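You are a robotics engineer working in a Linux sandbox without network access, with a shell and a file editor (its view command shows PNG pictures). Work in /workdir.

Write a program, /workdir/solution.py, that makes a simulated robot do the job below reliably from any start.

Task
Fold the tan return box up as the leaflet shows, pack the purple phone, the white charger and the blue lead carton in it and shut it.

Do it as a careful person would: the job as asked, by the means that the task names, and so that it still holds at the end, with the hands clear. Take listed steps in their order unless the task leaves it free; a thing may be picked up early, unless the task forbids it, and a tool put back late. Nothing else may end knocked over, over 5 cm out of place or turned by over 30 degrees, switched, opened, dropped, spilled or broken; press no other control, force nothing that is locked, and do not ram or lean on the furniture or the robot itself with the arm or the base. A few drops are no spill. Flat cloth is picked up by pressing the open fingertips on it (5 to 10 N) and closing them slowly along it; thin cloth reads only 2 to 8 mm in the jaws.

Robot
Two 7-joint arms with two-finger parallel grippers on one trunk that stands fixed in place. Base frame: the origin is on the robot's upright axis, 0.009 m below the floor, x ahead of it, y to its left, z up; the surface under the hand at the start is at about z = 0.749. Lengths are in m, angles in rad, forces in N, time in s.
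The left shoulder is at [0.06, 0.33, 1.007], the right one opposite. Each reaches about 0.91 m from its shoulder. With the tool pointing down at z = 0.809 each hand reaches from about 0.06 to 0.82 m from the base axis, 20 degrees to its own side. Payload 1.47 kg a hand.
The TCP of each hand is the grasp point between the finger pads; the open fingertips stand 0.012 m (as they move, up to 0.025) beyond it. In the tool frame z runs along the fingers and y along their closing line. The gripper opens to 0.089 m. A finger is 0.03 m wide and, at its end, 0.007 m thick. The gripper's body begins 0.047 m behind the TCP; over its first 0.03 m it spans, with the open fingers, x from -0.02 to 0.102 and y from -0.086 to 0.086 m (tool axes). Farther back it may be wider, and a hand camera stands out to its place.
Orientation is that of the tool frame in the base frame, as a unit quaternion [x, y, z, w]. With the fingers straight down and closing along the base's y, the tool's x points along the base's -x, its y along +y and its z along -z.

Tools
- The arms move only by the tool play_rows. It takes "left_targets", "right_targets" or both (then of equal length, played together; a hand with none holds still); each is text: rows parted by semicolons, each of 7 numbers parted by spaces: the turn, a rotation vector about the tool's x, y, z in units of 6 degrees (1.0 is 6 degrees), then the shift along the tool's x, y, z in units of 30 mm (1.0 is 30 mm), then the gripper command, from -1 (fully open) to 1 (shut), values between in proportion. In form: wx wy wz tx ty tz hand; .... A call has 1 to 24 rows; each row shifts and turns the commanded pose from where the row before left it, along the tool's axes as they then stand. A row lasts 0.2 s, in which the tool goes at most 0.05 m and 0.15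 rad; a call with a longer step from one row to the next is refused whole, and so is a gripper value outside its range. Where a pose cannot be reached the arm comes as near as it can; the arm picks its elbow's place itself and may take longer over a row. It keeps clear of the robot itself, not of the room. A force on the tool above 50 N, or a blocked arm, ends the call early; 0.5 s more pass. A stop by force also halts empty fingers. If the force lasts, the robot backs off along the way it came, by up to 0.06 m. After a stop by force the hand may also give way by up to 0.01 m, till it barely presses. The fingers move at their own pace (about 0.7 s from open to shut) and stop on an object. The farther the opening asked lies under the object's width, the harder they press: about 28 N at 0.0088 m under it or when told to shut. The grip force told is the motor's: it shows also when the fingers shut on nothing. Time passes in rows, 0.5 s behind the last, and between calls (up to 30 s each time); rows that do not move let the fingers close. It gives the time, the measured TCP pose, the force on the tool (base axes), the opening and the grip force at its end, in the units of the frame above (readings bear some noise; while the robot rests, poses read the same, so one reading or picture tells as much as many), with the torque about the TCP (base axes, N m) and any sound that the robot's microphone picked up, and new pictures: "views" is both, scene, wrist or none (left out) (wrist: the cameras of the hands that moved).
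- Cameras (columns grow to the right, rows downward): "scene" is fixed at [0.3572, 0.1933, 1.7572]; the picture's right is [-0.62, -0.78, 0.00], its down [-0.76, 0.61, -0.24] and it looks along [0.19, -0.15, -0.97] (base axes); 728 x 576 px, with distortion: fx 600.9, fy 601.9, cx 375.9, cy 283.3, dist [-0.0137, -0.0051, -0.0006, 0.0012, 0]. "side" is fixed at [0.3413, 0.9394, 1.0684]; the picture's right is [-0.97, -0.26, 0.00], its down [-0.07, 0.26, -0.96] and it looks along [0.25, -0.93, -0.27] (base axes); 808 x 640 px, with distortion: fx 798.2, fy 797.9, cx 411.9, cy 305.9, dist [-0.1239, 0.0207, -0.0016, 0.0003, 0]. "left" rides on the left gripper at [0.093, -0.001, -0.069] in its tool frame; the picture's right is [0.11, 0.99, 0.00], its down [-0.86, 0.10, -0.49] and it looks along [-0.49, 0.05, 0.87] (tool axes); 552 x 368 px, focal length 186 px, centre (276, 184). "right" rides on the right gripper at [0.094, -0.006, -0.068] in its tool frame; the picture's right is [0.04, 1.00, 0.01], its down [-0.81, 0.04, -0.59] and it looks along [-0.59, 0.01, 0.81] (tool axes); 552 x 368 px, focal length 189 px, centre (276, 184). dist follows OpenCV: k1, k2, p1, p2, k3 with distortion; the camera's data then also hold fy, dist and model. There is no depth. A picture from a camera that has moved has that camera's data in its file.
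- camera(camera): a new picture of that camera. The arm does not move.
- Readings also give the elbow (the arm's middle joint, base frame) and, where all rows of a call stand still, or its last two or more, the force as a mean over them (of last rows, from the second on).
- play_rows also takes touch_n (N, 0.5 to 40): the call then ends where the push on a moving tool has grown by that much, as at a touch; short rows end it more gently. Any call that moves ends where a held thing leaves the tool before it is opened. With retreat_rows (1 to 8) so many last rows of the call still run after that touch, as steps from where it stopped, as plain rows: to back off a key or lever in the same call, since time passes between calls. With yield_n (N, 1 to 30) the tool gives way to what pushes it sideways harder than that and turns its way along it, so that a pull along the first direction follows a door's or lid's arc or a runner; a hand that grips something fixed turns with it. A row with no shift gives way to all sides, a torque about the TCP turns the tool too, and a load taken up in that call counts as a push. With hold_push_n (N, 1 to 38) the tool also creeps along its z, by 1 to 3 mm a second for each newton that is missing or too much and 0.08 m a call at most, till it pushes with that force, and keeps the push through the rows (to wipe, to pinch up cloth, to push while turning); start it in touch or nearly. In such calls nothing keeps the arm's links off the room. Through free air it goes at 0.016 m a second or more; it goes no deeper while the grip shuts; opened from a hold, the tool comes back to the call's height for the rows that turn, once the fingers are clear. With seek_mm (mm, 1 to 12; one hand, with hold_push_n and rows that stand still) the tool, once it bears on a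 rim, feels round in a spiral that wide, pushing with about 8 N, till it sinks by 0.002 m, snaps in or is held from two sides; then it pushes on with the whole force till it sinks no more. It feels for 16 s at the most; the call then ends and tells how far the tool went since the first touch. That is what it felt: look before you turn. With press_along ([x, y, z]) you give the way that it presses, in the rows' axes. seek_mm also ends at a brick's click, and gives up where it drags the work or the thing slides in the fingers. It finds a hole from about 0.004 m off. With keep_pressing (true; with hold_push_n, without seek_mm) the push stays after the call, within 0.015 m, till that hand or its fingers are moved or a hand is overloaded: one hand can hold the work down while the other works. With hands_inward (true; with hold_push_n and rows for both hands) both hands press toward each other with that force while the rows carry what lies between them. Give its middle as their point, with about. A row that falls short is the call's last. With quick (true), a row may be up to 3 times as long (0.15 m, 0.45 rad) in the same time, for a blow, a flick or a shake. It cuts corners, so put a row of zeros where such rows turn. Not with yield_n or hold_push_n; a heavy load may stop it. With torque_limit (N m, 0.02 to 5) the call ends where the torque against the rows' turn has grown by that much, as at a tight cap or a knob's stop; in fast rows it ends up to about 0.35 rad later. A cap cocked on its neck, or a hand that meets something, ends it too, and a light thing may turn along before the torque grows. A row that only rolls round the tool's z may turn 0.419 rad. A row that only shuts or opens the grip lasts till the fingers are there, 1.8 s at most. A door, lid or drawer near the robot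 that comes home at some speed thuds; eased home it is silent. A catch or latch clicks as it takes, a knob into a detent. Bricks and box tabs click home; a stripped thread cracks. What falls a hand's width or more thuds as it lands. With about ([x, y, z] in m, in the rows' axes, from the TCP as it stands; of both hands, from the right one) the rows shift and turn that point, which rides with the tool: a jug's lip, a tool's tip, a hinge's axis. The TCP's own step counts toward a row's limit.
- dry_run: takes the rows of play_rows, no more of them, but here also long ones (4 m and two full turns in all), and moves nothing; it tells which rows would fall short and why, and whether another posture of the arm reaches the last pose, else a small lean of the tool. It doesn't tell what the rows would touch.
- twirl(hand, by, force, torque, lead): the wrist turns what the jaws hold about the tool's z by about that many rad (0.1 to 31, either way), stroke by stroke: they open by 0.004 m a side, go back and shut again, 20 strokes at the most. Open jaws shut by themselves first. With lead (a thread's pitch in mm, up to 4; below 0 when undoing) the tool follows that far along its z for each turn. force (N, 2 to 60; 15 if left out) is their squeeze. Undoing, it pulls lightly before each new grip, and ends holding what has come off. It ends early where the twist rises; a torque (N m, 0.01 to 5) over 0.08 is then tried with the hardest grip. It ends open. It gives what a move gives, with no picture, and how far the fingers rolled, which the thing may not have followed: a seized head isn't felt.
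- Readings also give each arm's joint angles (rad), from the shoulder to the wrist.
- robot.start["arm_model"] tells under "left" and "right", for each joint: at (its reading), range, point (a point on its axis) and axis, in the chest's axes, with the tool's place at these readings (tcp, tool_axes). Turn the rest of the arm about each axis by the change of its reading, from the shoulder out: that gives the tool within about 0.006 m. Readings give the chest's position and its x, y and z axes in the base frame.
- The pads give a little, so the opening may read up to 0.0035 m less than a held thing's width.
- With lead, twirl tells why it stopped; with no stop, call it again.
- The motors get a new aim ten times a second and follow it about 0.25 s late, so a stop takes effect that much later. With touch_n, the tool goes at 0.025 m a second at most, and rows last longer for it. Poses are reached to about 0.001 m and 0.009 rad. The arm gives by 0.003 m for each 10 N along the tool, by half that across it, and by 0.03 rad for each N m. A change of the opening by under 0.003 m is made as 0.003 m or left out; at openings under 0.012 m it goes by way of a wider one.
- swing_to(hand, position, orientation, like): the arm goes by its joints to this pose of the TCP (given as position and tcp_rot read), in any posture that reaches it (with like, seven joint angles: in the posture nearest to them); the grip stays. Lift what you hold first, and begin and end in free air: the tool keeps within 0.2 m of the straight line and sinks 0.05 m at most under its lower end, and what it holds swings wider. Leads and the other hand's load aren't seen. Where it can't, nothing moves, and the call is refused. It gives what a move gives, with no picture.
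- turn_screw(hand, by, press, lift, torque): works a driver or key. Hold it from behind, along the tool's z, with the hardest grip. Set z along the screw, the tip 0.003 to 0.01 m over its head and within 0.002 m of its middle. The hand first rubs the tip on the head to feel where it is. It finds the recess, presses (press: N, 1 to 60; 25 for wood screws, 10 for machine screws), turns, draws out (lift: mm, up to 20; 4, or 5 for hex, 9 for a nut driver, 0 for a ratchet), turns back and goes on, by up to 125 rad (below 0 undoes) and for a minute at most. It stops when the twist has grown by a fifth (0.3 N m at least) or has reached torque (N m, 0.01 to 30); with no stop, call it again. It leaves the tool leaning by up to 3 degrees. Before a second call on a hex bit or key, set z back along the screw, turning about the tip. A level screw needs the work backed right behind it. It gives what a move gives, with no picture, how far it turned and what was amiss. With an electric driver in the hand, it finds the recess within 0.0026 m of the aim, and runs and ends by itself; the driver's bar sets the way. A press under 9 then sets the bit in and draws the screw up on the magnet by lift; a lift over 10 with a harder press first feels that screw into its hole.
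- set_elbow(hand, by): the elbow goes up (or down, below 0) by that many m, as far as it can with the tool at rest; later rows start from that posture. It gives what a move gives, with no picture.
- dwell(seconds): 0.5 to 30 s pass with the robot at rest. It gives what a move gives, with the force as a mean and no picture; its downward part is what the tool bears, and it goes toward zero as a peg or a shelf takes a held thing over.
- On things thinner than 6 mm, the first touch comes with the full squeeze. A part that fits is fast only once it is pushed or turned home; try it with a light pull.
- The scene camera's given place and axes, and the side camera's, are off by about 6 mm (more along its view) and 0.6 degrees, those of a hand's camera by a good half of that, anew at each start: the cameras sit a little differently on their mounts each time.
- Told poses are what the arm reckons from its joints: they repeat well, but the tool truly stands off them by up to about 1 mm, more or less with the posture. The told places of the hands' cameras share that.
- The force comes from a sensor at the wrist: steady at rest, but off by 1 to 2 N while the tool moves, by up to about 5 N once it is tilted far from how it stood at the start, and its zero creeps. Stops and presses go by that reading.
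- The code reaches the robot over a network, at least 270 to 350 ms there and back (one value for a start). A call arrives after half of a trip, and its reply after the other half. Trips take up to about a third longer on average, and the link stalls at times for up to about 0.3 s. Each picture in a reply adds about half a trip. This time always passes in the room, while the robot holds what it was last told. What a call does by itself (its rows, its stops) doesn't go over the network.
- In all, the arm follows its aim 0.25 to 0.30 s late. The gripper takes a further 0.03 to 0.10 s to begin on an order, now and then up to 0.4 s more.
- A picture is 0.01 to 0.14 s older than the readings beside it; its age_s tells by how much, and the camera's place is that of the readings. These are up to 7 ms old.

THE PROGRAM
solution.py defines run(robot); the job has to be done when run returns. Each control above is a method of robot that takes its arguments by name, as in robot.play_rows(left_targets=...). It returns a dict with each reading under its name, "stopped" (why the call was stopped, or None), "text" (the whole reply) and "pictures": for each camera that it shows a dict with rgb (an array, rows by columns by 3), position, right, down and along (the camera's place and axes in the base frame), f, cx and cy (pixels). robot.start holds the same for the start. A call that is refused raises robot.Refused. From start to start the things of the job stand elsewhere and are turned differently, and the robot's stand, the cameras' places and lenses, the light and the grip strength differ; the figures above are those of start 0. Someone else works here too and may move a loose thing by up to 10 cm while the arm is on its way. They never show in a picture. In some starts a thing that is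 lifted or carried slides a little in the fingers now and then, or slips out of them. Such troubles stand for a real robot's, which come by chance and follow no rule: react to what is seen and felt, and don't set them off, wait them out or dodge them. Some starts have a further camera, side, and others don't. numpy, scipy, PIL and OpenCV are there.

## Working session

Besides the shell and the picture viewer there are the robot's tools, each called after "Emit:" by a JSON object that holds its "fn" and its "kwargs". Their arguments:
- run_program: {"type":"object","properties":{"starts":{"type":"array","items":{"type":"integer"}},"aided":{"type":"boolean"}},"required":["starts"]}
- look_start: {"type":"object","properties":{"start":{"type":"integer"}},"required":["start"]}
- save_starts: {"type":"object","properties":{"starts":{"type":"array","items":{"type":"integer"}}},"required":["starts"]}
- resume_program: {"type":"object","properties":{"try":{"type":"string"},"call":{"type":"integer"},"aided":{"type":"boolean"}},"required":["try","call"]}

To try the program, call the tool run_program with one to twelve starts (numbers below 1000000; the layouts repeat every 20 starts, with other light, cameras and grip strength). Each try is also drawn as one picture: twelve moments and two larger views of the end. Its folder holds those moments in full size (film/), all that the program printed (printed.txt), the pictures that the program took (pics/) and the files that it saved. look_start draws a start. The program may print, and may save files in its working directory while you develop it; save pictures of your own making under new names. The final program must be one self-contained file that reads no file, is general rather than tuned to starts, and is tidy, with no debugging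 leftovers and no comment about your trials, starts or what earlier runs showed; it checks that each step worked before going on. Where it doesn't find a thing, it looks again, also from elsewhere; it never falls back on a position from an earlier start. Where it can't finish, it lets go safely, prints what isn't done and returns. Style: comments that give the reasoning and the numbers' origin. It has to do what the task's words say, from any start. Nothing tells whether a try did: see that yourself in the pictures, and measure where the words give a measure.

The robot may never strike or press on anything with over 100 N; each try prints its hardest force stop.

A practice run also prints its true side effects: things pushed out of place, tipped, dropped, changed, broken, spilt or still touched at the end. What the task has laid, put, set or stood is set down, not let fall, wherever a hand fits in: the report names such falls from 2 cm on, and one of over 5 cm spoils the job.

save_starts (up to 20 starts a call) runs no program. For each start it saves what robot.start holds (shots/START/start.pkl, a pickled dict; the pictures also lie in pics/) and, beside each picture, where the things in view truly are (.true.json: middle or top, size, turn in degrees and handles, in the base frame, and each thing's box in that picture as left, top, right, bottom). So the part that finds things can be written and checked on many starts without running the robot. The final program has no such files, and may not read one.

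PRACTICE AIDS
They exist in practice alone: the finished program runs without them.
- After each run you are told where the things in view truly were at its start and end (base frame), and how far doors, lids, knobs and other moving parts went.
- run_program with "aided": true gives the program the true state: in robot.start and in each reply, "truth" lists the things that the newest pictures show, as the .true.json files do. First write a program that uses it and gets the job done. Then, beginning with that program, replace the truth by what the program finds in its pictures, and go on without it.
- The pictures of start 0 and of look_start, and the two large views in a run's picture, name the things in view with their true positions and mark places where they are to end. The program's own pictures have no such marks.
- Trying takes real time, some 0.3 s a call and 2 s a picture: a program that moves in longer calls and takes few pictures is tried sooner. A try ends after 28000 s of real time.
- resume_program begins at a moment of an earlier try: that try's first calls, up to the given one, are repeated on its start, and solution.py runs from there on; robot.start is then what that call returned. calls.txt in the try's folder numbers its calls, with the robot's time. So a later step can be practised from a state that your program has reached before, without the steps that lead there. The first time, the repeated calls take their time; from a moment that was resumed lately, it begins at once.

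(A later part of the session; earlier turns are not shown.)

View /workdir/dev/blank.png

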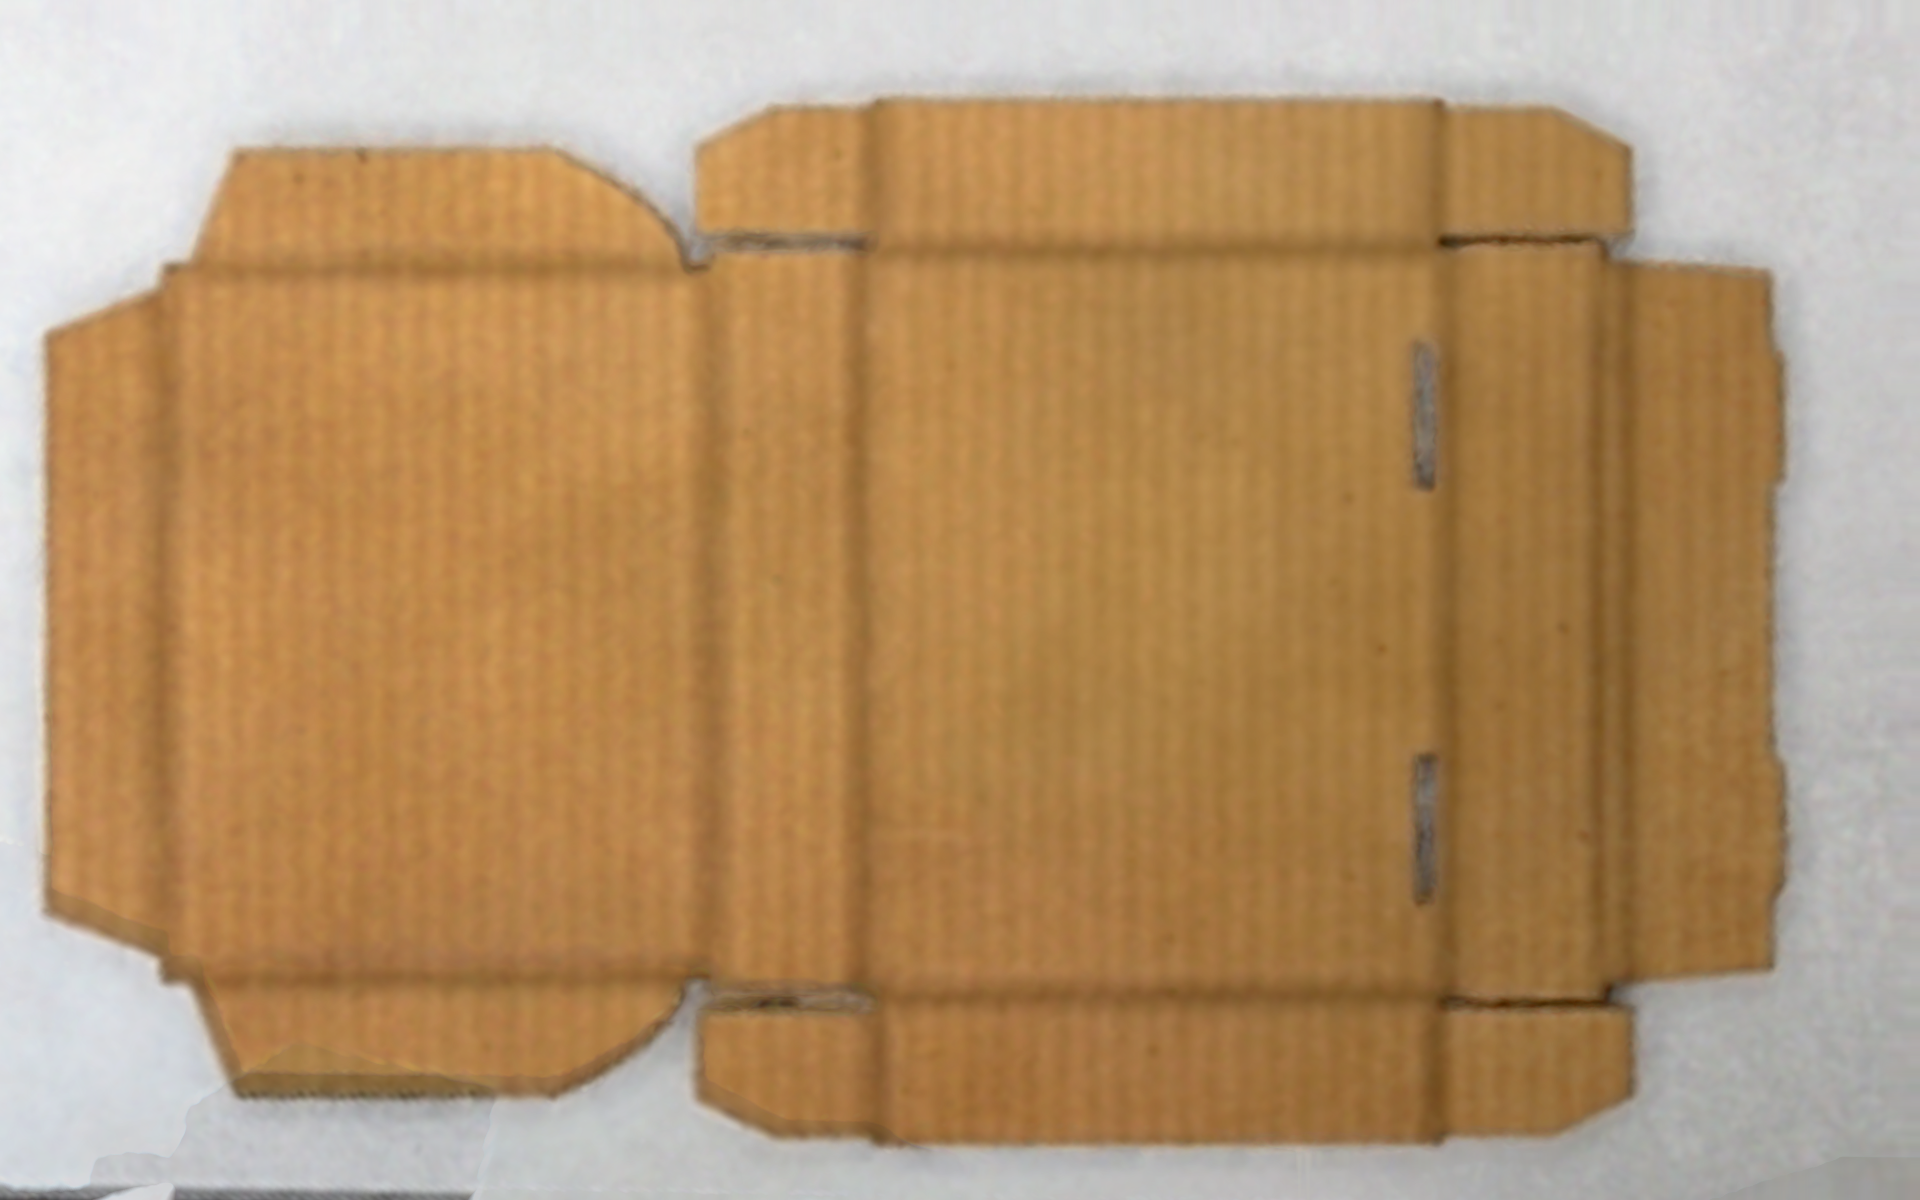

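View /workdir/dev/b.png

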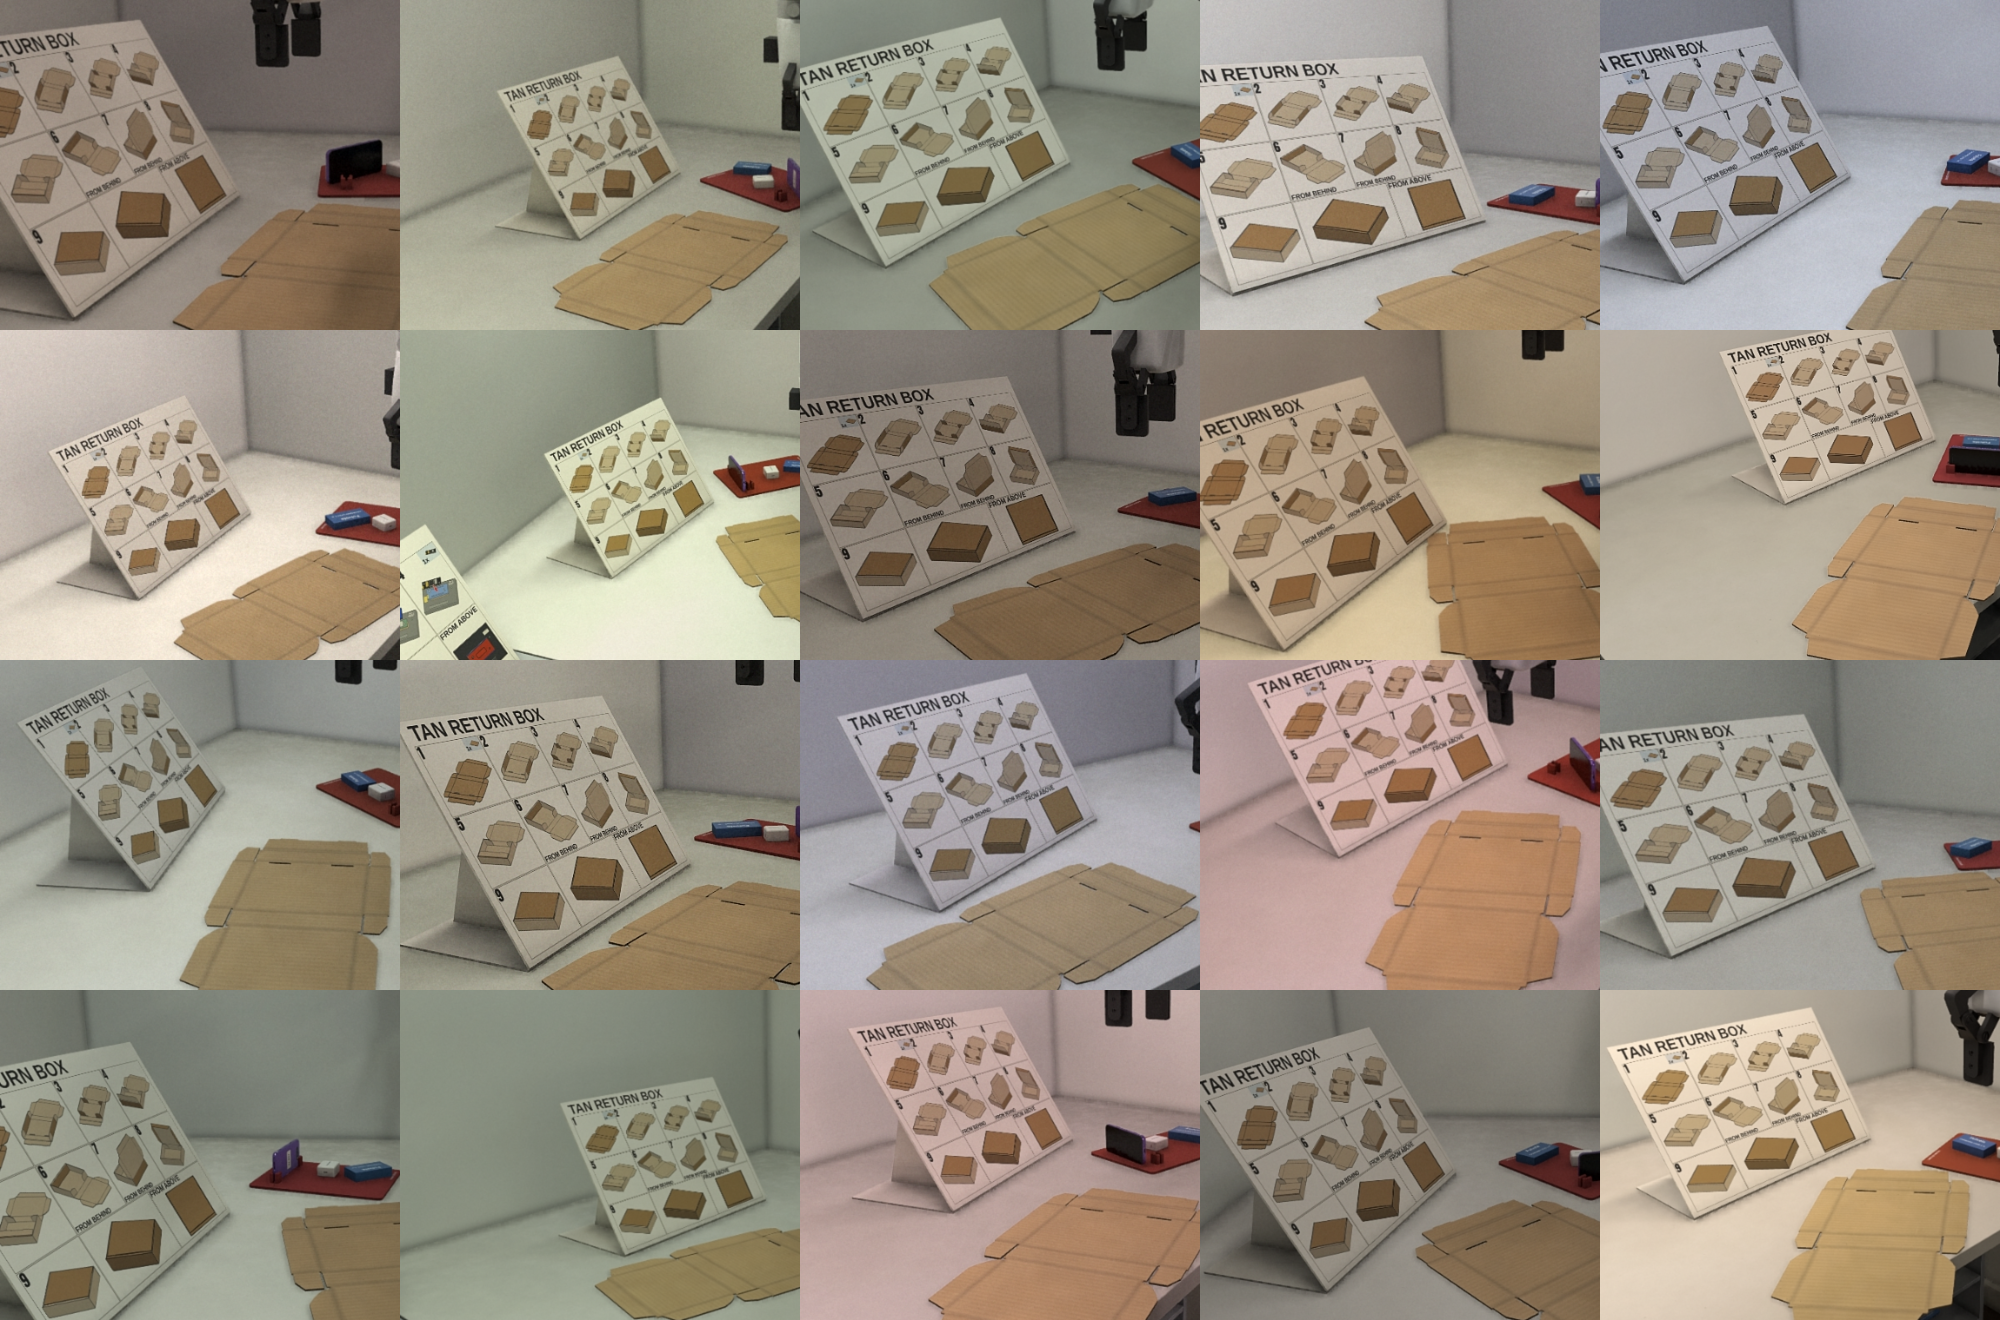

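```bash
cd /workdir; cat > dev/lib0.py <<'E'
import numpy as np, cv2, time, pickle
from scipy.spatial.transform import Rotation as Rot
np.set_printoptions(precision=4,suppress=True,linewidth=200)
D=np.pi/180
def rv(v): return Rot.from_rotvec(v).as_matrix()
def lg(R): return Rot.from_matrix(R).as_rotvec()
def Rz(a): return rv([0,0,a*D])
def Rx(a): return rv([a*D,0,0])
def Ry(a): return rv([0,a*D,0])
def down(cam):
    "fingers down, tool x (camera side) pointing to azimuth cam"
    return Rz(cam)@np.diag([1.,-1,-1])
def A(*a): return np.array(a,float)
class Bot:
    def __init__(s,robot):
        s.r=robot; s.T={}; s.take(robot.start); s.g={h:s.o[h+'_finger_gap'] if s.o[h+'_finger_gap']>.004 else 0 for h in('left','right')}
        s.cmd={h:s.pose(h) for h in ('left','right')}; s.n=0
    def take(s,o):
        s.o=o
        for t in o.get('truth',[]) or []:
            if isinstance(t,dict): s.T[t['name'].replace('tan return box ','')]=dict(t,t=o.get('time_s'))
        return o
    def pose(s,h): return np.array(s.o[h+'_position']),Rot.from_quat(s.o[h+'_tcp_rot']).as_matrix()
    def F(s,h): return np.array(s.o[h+'_wrist_force'])
    def play(s,paths,**kw):
        "paths: hand -> list of (p,R,gap)"
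        n=max(map(len,paths.values()))
        for i in range(0,n,24):
            a={}
            for h,P in paths.items():
                P=P+[P[-1]]*(n-len(P)); p,R=s.pose(h); rows=[]
                for q,Q,g in P[i:i+24]:
                    rows.append(' '.join('%.5f'%x for x in [*lg(R.T@Q)/(6*D),*R.T@(q-p)/.03,np.clip(1-2*g/.0888,-1,1)])); p,R=q,Q; s.g[h]=g
                a[h+'_targets']=';'.join(rows)
            s.take(s.r.play_rows(**a,**kw)); s.n+=1
            if s.o['stopped']: print('   stopped:',s.o['stopped']); break
        return s.o
    def path(s,h,W,step=.04,turn=.12):
        p,R=s.pose(h); g=s.g[h]; out=[]
        for w in W:
            q=p if w[0] is None else np.array(w[0],float); Q=R if len(w)<2 or w[1] is None else w[1]; g=g if len(w)<3 or w[2] is None else w[2]
            r=lg(R.T@Q); n=max(1,int(np.ceil(max(np.linalg.norm(q-p)/(w[3] if len(w)>3 else step),np.linalg.norm(r)/turn))))
            out+=[(p+(q-p)*k/n,R@rv(r*k/n),g) for k in range(1,n+1)]; p,R=q,Q
        return out
    def go(s,left=None,right=None,step=.04,**kw):
        return s.play({h:s.path(h,W,step) for h,W in(('left',left),('right',right)) if W},**kw)
    def st(s,tag=''):
        print(f'[{s.n}] {tag} t={s.o["time_s"]}',*[f'{h[0]}: {s.pose(h)[0]} F{s.F(h)} gap {s.o[h+"_finger_gap"]}' for h in('left','right')])
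E
cat > dev/e1.py <<'E'
def run(robot):
    b=Bot(robot); print(type(robot.start['truth']), str(robot.start['truth'])[:300]); print(dir(robot))
    t0=time.time()
    b.go(left=[([.55,.52,.85],down(220),.0888)]); b.st('free'); print(lg(b.pose('left')[1].T@down(220))); print(b.o['text'])
    for g in (.0888,.07,.05,.03,.015,0):
        b.go(left=[([.55,.52,.785],down(220),g)]*4)
        b.go(left=[([.55,.52,.75],down(220),g)],step=.002,touch_n=4); b.st(f'touch {g}')
    print(b.o['text'])
    for k in range(2):
        b.take(robot.play_rows(left_targets='0 0 0 0 0 0.1 1;0 0 0 0 0 0 1;0 0 0 0 0 0 1')); b.st('press')
    for k in range(3):
        b.take(robot.play_rows(left_targets='0 0 0 0 0 0 1;0 0 0 0 0 0 1')); b.st('zero')
    b.take(robot.play_rows(left_targets='0 0 0 0 0 0.1 1;0 0 0 0 0 0 1;0 0 0 0 0 0 1')); b.st('press')
    for k in range(2):
        b.take(robot.play_rows(right_targets='0 0 0 0 0 -0.1 1;0 0 0 0 0 0 1')); b.st('other')
    b.take(robot.play_rows(left_targets=';'.join(['0 0 0 0 0 0 1']*6),hold_push_n=15,keep_pressing=True)); b.st('keep'); print(b.o['text'])
    for k in range(2):
        b.take(robot.play_rows(right_targets='0 0 0 0 0 -0.1 1;0 0 0 0 0 0 1')); b.st('other')
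    b.go(left=[([.55,.52,.85],down(220),0)]); b.st('up')
    print('real',time.time()-t0)
    # show hand to side camera
    for cam,g in((195,0),(285,0),(285,.0888),(285,.04)):
        b.go(left=[([.42,.62,.93],down(cam),g)]*5); o=robot.camera(camera='side'); print(list(o))
    b.go(left=[([.52,.25,.80],down(195),0)]*5); o=robot.camera(camera='side')
    b.go(left=[([.52,.25,.80],down(285),0)]*5); o=robot.camera(camera='side');o=robot.camera(camera='left')
    print(robot.dry_run(left_targets='0 0 30 0 0 0 1;0 0 0 0 30 0 1'))
    print('real',time.time()-t0)
E
cat dev/lib0.py dev/e1.py > solution.py
```

```text
(no output)
```

Emit:
{"fn": "run_program", "kwargs": {"starts": [0], "aided": true}}

```text
start 0: the program ran to its end; ended at 70 s after 39 calls; force stops 0; side effects: none; picture: runs/002_start0/film.png
truly, at the start (base frame, m): tan return box middle [0.558, 0.165, 0.751], turned 2.0 degrees; purple phone middle [0.631, -0.121, 0.784], turned 4.0 degrees; tan return box inside top [0.558, 0.166, 0.752], turned 2.0 degrees; white charger middle [0.559, -0.155, 0.766], turned 148.0 degrees; blue lead carton middle [0.484, -0.155, 0.765], turned 112.0 degrees; tan return box back wall middle [0.555, 0.258, 0.751], turned to -0.0 degrees (shut 90.0, open 0.0); tan return box right back ear middle [0.668, 0.26, 0.751], turned to 0.0 degrees (shut 90.0, open 0.0); tan return box lid middle [0.553, 0.346, 0.751], turned to 0.0 degrees (shut 90.0, open 0.0); tan return box right lid wing middle [0.656, 0.351, 0.751], turned to 0.0 degrees (shut 90.0, open 0.0); tan return box right side middle [0.671, 0.168, 0.751], turned to 0.0 degrees (shut 90.0, open 0.0); tan return box left back ear middle [0.443, 0.254, 0.751], turned to 0.0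 degrees (shut 90.0, open 0.0); red job board middle [0.564, -0.139, 0.762], turned -74.0 degrees; tan return box left lid wing middle [0.449, 0.345, 0.751], turned to 0.0 degrees (shut 90.0, open 0.0); tan return box lid flap middle [0.55, 0.429, 0.751], turned to 0.0 degrees (shut 90.0, open 0.0); tan return box left side middle [0.445, 0.161, 0.751], turned to 0.0 degrees (shut 90.0, open 0.0); tan return box front wall middle [0.561, 0.071, 0.751], turned to -0.0 degrees (shut 90.0, open 0.0)
truly, at the end (base frame, m): tan return box middle [0.558, 0.165, 0.751], turned 2.0 degrees; purple phone middle [0.631, -0.121, 0.784], turned 4.0 degrees; tan return box inside top [0.558, 0.166, 0.752], turned 2.0 degrees; white charger middle [0.559, -0.155, 0.766], turned 148.0 degrees; blue lead carton middle [0.484, -0.155, 0.765], turned 112.0 degrees; tan return box back wall middle [0.555, 0.258, 0.751], turned to -0.0 degrees (shut 90.0, open 0.0); tan return box left back ear middle [0.443, 0.254, 0.751], turned to 0.0 degrees (shut 90.0, open 0.0); tan return box lid middle [0.553, 0.346, 0.751], turned to 0.0 degrees (shut 90.0, open 0.0); tan return box left side middle [0.445, 0.161, 0.751], turned to 0.0 degrees (shut 90.0, open 0.0); tan return box left lid wing middle [0.449, 0.345, 0.751], turned to 0.0 degrees (shut 90.0, open 0.0); tan return box right back ear middle [0.668, 0.26, 0.751], turned to 0.0 degrees (shut 90.0, open 0.0); tan return box right lid wing middle [0.656, 0.351, 0.751], turned to 0.0 degrees (shut 90.0, open 0.0); tan return box right side middle [0.671, 0.168, 0.751], turned to 0.0 degrees (shut 90.0, open 0.0); tan return box lid flap middle [0.55, 0.429, 0.751], turned to 0.0 degrees (shut 90.0, open 0.0); tan return box front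 wall middle [0.561, 0.071, 0.751], turned to -0.0 degrees (shut 90.0, open 0.0); tan return box left front ear middle [0.448, 0.067, 0.751], turned to 0.0 degrees (shut 90.0, open 0.0)
truly, parts that move: tan return box back wall turns from 90 (shut) to 0 (open) degrees: -0 at the start, -0 to -0 on the way, -0 at the end; tan return box right back ear turns from 90 (shut) to 0 (open) degrees: 0 at the start, 0 to 0 on the way, 0 at the end; tan return box lid turns from 90 (shut) to 0 (open) degrees: 0 at the start, 0 to 0 on the way, 0 at the end; tan return box right lid wing turns from 90 (shut) to 0 (open) degrees: 0 at the start, 0 to 0 on the way, 0 at the end; tan return box right side turns from 90 (shut) to 0 (open) degrees: 0 at the start, 0 to 0 on the way, 0 at the end; tan return box left back ear turns from 90 (shut) to 0 (open) degrees: 0 at the start, 0 to 0 on the way, 0 at the end; tan return box left lid wing turns from 90 (shut) to 0 (open) degrees: 0 at the start, 0 to 0 on the way, 0 at the end; tan return box lid flap turns from 90 (shut) to 0 (open) degrees: 0 at the start, 0 to 0 on the way, 0 at the end
lt': 0, 'foot_top_z': [0.755, 0.777]}, {'name': 'blue lead carton', 'centre': [0.484, -0.155, 0.765], 'size': [0.082, 0.046, 0.019], 'yaw': 112.0, 'tilt': 0, 'foot_top_z': [0.755, 0.774]}, {'name': 'tan return box back wall', 'centre': [0.555, 0.258, 0.751], 'moves': 'turns', 'axis': [1.0, 0.03, 0.0], 'pivot': [0.556, 0.239, 0.751], 'now': -0.0, 'shut_open': [90.0, 0.0]}, {'name': 'tan return box left back ear', 'centre': [0.443, 0.254, 0.751], 'handles': [[0.45, 0.27, 0.751]], 'moves': 'turns', 'axis': [1.0, 0.03, 0.0], 'pivot': [0.442, 0.232, 0.751], 'now': 0.0, 'shut_open': [90.0, 0.0]}, {'name': 'tan return box lid', 'centre': [0.553, 0.346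, 0.751], 'moves': 'turns', 'axis': [1.0, 0.03, 0.0], 'pivot': [0.555, 0.277, 0.751], 'now': 0.0, 'shut_open': [90.0, 0.0]}, {'name': 'tan return box left side', 'centre': [0.445, 0.161, 0.751], 'moves': 'turns', 'axis': [-0.03, 1.0, 0.0], 'pivot': [0.464, 0.162, 0.751], 'now': 0.0, 'shut_open': [90.0, 0.0]}, {'name': 'tan return box left lid wing', 'centre': [0.449, 0.345, 0.751], 'handles': [[0.441, 0.353, 0.751]], 'moves': 'turns', 'axis': [-0.03, 1.0, 0.0], 'pivot': [0.463, 0.343, 0.751], 'now': 0.0, 'shut_open': [90.0, 0.0]}, {'name': 'tan return box right back ear', 'centre': [0.668, 0.26, 0.751], 'handles': [[0.664, 0.276, 0.751]], 'moves': 'turns', 'axis': [1.0, 0.03, 0.0], 'pivot': [0.67, 0.238, 0.751], 'now': 0.0, 'shut_open': [90.0, 0.0]}, {'name': 'tan return box right lid wing', 'centre': [0.656, 0.351, 0.751], 'handles': [[0.664, 0.359, 0.751]], 'moves': 'turns', 'axis': [0.03, -1.0, 0.0], 'pivot': [0.642, 0.348, 0.751], 'now': 0.0, 'shut_open': [90.0, 0.0]}, {'name': 'tan return box right side', 'centre': [0.671, 0.168, 0.751], 'moves': 'turns', 'axis': [0.03, -1.0, 0.0], 'pivot': [0.652, 0.167, 0.751], 'now': 0.0, 'shut_open': [90.0, 0.0]}, {'name': 'tan return box lid flap', 'centre': [0.55, 0.429, 0.751], 'handles': [[0.55, 0.437, 0.751]], 'moves': 'turns', 'axis': [1.0, 0.03, 0.0], 'pivot': [0.551, 0.415, 0.751], 'now': 0.0, 'shut_open': [90.0, 0.0]}, {'name': 'tan return box front wall', 'centre': [0.561, 0.071, 0.751], 'moves': 'turns', 'axis': [-1.0, -0.03, 0.0], 'pivot': [0.56, 0.09, 0.751], 'now': -0.0, 'shut_open': [90.0, 0.0]}, {'name': 'tan return box left front ear', 'centre': [0.448, 0.067, 0.751], 'handles': [[0.456, 0.05, 0.751]], 'moves': 'turns', 'axis': [-1.0, -0.03, 0.0], 'pivot': [0.446, 0.091, 0.751], 'now': 0.0, 'shut_open': [90.0, 0.0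]}], 'pictures': {}}
real 50.694034814834595
```

```bash
cd /workdir; cut -c1-600 runs/002_start0/printed.txt; ls runs/002_start0 runs/002_start0/*/; head -5 runs/002_start0/calls.txt | cut -c1-300
python3 -c "
import cv2,glob,numpy as np
f=sorted(glob.glob('runs/002_start0/pics/*side.png'))[-6:]
ims=[cv2.imread(x) for x in f]
ims=[(255*(i/255.)**.6).astype(np.uint8)[:, 100:760] for i in ims]
cv2.imwrite('dev/a.png',np.vstack([np.hstack(ims[:3]),np.hstack(ims[3:])]))"
```

```text
<class 'list'> [{'name': 'tan return box', 'centre': [0.558, 0.165, 0.751], 'size': [0.188, 0.148, 0.003], 'yaw': 2.0, 'tilt': 0, 'foot_top_z': [0.749, 0.752]}, {'name': 'purple phone', 'centre': [0.631, -0.121, 0.784], 'size': [0.057, 0.122, 0.008], 'yaw': 4.0, 'tilt': 90, 'foot_top_z': [0.755, 0.812]}, {'name': 
['Refused', '__class__', '__copy__', '__deepcopy__', '__delattr__', '__dict__', '__dir__', '__doc__', '__eq__', '__firstlineno__', '__format__', '__ge__', '__getattr__', '__getattribute__', '__getstate__', '__gt__', '__hash__', '__init__', '__init_subclass__', '__le__', '__lt__', '__module__', '__ne__', '__new__', '__reduce__', '__reduce_ex__', '__repr__', '__setattr__', '__sizeof__', '__static_attributes__', '__str__', '__subclasshook__', '__weakref__', '_answer', '_n', 'start']
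[1] free t=2.3 l: [0.5503 0.5195 0.8498] F[ 0.3 -0.2  0. ] gap 0.0888 r: [ 0.4435 -0.1327  1.0163] F[ 0.1  0.2 -0.1] gap 0.0888
[-0.0031 -0.0032  0.0023]
time_s: 2.3
left_position: [0.5503, 0.5195, 0.8498]
left_tcp_rot: [-0.343, 0.939, -0.002, -0.001]
left_wrist_force: [0.3, -0.2, 0.0]
left_wrist_torque: [0.02, 0.03, 0.0]
left_finger_gap: 0.0888
left_gripper_force: 0.0
left_joint angles: [1.689, -0.859, -1.82, 1.909, -0.918, 1.166, -2.217]
left_elbow: [0.138, 0.5531, 1.1891]
right_position: [0.4435, -0.1327, 1.0163]
right_tcp_rot: [0.0, 1.0, 0.0, 0.0]
right_wrist_force: [0.1, 0.2, -0.1]
right_wrist_torque: [-0.03, 0.0, 0.01]
right_finger_gap: 0.0888
right_gripper_force: 0.0
right_joint angles: [0.972, -0.176, -0.461, 2.066, -0.082, 1.232, -2.597]
right_elbow: [0.077, -0.347, 1.304]
left joints allow a turn about the tool's z of: [0.873, -5.76]
chest position: [0.0001, -0.0001, 1.0071]
chest axes: [[1.0, 0.0001, -0.0001], [-0.0001, 1.0, 0.0], [0.0001, 0.0, 1.0]]
   stopped: stopped in row 15 (left hand): the force on the tool changed by as much as was asked; the commanded pose now lies on the row's line, as far along as the tool got
[3] touch 0.0888 t=7.9 l: [0.5501 0.5206 0.7616] F[0.2 0.6 0.3] gap 0.0888 r: [ 0.4435 -0.1327  1.0163] F[-0.2  0.   0. ] gap 0.0888
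   stopped: stopped in row 11 (left hand): the force on the tool changed by as much as was asked; the commanded pose now lies on the row's line, as far along as the tool got
[5] touch 0.07 t=12.6 l: [0.55   0.5199 0.7681] F[0.  0.4 0.6] gap 0.07 r: [ 0.4435 -0.1327  1.0163] F[-0.2 -0.1 -0.1] gap 0.0888
   stopped: stopped in row 8 (left hand): the force on the tool changed by as much as was asked; the commanded pose now lies on the row's line, as far along as the tool got
[7] touch 0.05 t=16.8 l: [0.5496 0.5198 0.7725] F[-0.1  0.2  0.4] gap 0.0502 r: [ 0.4435 -0.1327  1.0163] F[-0.3  0.1 -0.1] gap 0.0888
   stopped: stopped in row 8 (left hand): the force on the tool changed by as much as was asked; the commanded pose now lies on the row's line, as far along as the tool got
[9] touch 0.03 t=20.9 l: [0.5501 0.5201 0.7743] F[0.  0.4 0.5] gap 0.03 r: [ 0.4435 -0.1327  1.0163] F[-0.3  0.1  0. ] gap 0.0888
   stopped: stopped in row 7 (left hand): the force on the tool changed by as much as was asked; the commanded pose now lies on the row's line, as far along as the tool got
[11] touch 0.015 t=24.8 l: [0.5494 0.5202 0.7746] F[-0.1  0.   0.3] gap 0.0149 r: [ 0.4435 -0.1327  1.0163] F[-0.3  0.1 -0.1] gap 0.0888
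   stopped: stopped in row 8 (left hand): the force on the tool changed by as much as was asked; the commanded pose now lies on the row's line, as far along as the tool got
[13] touch 0 t=28.9 l: [0.5501 0.5197 0.7738] F[-0.1  0.   0.2] gap 0.0 r: [ 0.4435 -0.1327  1.0163] F[-0.2  0.2 -0.1] gap 0.0888
time_s: 28.9
left_position: [0.5501, 0.5197, 0.7738]
left_tcp_rot: [-0.342, 0.94, 0.001, 0.0]
left_wrist_force: [-0.1, 0.0, 0.2]
left_wrist_torque: [-0.01, 0.0, 0.02]
left_finger_gap: 0.0
left_gripper_force: 22.4
left_joint angles: [1.763, -0.96, -1.965, 1.937, -1.061, 1.049, -2.15]
left_elbow: [0.1561, 0.5679, 1.1592]
right_position: [0.4435, -0.1327, 1.0163]
right_tcp_rot: [0.0, 1.0, 0.0, 0.0]
right_wrist_force: [-0.2, 0.2, -0.1]
right_wrist_torque: [-0.03, -0.04, 0.0]
right_finger_gap: 0.0888
right_gripper_force: 0.1
right_joint angles: [0.972, -0.176, -0.461, 2.066, -0.082, 1.232, -2.597]
right_elbow: [0.077, -0.347, 1.304]
left joints allow a turn about the tool's z of: [0.873, -5.76]
chest position: [-0.0, -0.0001, 1.0071]
chest axes: [[1.0, 0.0, 0.0], [0.0, 1.0, 0.0], [0.0, 0.0, 1.0]]
stopped in row 8 (left hand): the force on the tool changed by as much as was asked; the commanded pose now lies on the row's line, as far along as the tool got
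[13] press t=30.5 l: [0.5501 0.5197 0.7738] F[-2.7 -0.1  5.9] gap 0.0 r: [ 0.4433 -0.1328  1.0164] F[-0.2  0.  -0.2] gap 0.0888
[13] press t=32.0 l: [0.5502 0.5197 0.7738] F[-5.8 -0.5 12. ] gap 0.0 r: [ 0.4432 -0.1329  1.0164] F[-0.2  0.1 -0.1] gap 0.0888
[13] zero t=33.2 l: [0.5502 0.5197 0.7738] F[-5.8 -0.4 11.9] gap 0.0 r: [ 0.4432 -0.1329  1.0164] F[-0.1  0.2 -0.1] gap 0.0888
[13] zero t=34.5 l: [0.5502 0.5197 0.7738] F[-5.7 -0.5 12. ] gap 0.0 r: [ 0.4432 -0.1329  1.0164] F[-0.2  0.2 -0.2] gap 0.0888
[13] zero t=35.8 l: [0.5502 0.5197 0.7738] F[-5.6 -0.5 12. ] gap 0.0 r: [ 0.4432 -0.1329  1.0164] F[-0.3  0.  -0.1] gap 0.0888
[13] press t=37.2 l: [0.5502 0.5196 0.7738] F[-8.7 -0.6 18. ] gap 0.0 r: [ 0.443  -0.133   1.0165] F[-0.3  0.2  0. ] gap 0.0888
[13] other t=38.6 l: [0.5502 0.5196 0.7738] F[-8.7 -0.6 18. ] gap 0.0 r: [ 0.4427 -0.1327  1.0197] F[-0.2  0.  -0.2] gap 0.0
[13] other t=39.9 l: [0.5502 0.5196 0.7738] F[-8.7 -0.6 18. ] gap 0.0 r: [ 0.4426 -0.1326  1.0226] F[-0.2  0.   0.1] gap 0.0
[13] keep t=42.0 l: [0.5502 0.5196 0.7738] F[-6.7 -0.5 13.8] gap 0.0 r: [ 0.4427 -0.1327  1.0224] F[-0.3  0.  -0.1] gap 0.0
time_s: 42.0
left_position: [0.5502, 0.5196, 0.7738]
left_tcp_rot: [-0.342, 0.94, 0.002, 0.0]
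left_wrist_force: [-6.7, -0.5, 13.8]
left_mean force: [-7.41, -0.55, 15.24]
left_still pressing with: 15
left_wrist_torque: [-0.03, 0.2, 0.0]
left_finger_gap: 0.0
left_gripper_force: 22.9
left_joint angles: [1.765, -0.962, -1.965, 1.934, -1.063, 1.052, -2.15]
left_elbow: [0.1561, 0.5681, 1.1581]
right_position: [0.4427, -0.1327, 1.0224]
right_tcp_rot: [0.0, 1.0, 0.001, 0.001]
right_wrist_force: [-0.3, 0.0, -0.1]
right_mean force: [-0.23, -0.05, -0.09]
right_wrist_torque: [0.01, -0.05, 0.0]
right_finger_gap: 0.0
right_gripper_force: 23.1
right_joint angles: [0.972, -0.18, -0.459, 2.054, -0.084, 1.246, -2.595]
right_elbow: [0.0759, -0.348, 1.304]
left joints allow a turn about the tool's z of: [0.873, -5.76]
chest position: [-0.0004, -0.0003, 1.0071]
chest axes: [[1.0, 0.0, 0.0004], [0.0, 1.0, 0.0002], [-0.0004, -0.0002, 1.0]]
[13] other t=43.3 l: [0.5502 0.5196 0.7738] F[-6.8 -0.3 14. ] gap 0.0 r: [ 0.4426 -0.133   1.0253] F[0.  0.2 0. ] gap 0.0
[13] other t=44.5 l: [0.5502 0.5196 0.7738] F[-6.8 -0.5 14.1] gap 0.0 r: [ 0.443  -0.1322  1.029 ] F[-0.1  0.1 -0.1] gap 0.0
[14] up t=45.8 l: [0.5506 0.5206 0.8429] F[ 0.3  0.1 -0.6] gap 0.0 r: [ 0.4435 -0.132   1.0288] F[-0.1  0.  -0.1] gap 0.0
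real 28.91919469833374
['stopped', 'text', 'taken', 'truth', 'pictures']
['stopped', 'text', 'taken', 'truth', 'pictures']
['stopped', 'text', 'taken', 'truth', 'pictures']
['stopped', 'text', 'taken', 'truth', 'pictures']
{'stopped': None, 'text': 'left hand would fall short: row 1, 2 (row 1: joint 7 at its end (1 is at the shoulder); short by 0.002 m and 0.367 rad; no clear posture reaches the last pose from here)', 'left hand would fall short': 'row 1, 2 (row 1: joint 7 at its end (1 is at the shoulder); short by 0.002 m and 0.367 rad; no clear posture reaches the last pose from here)', 'truth': [{'name': 'tan return box', 'centre': [0.558, 0.165, 0.751], 'size': [0.188, 0.148, 0.003], 'yaw': 2.0, 'tilt': 0, 'foot_top_z': [0.749, 0.752]}, {'name': 'purple phone', 'centre': [0.631, -0.121, 0.784], 'size': [0.0
real 50.694034814834595
runs/002_start0:
calls.txt
film
film.png
pics
printed.txt
solution.py

runs/002_start0/film/:
00_0s.png
01_8s.png
02_14s.png
03_21s.png
04_27s.png
05_32s.png
06_43s.png
07_48s.png
08_54s.png
09_63s.png
10_68s.png
11_70s.png

runs/002_start0/pics/:
000_left.json
000_left.png
000_right.json
000_right.png
000_scene.json
000_scene.png
000_side.json
000_side.png
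035_side.json
035_side.png
037_side.json
037_side.png
040_side.json
040_side.png
042_side.json
042_side.png
045_side.json
045_side.png
047_side.json
047_side.png
049_left.json
049_left.png
1 2.3 s play_rows
2 4.2 s play_rows
3 7.9 s play_rows
4 9.6 s play_rows
5 12.6 s play_rows
```

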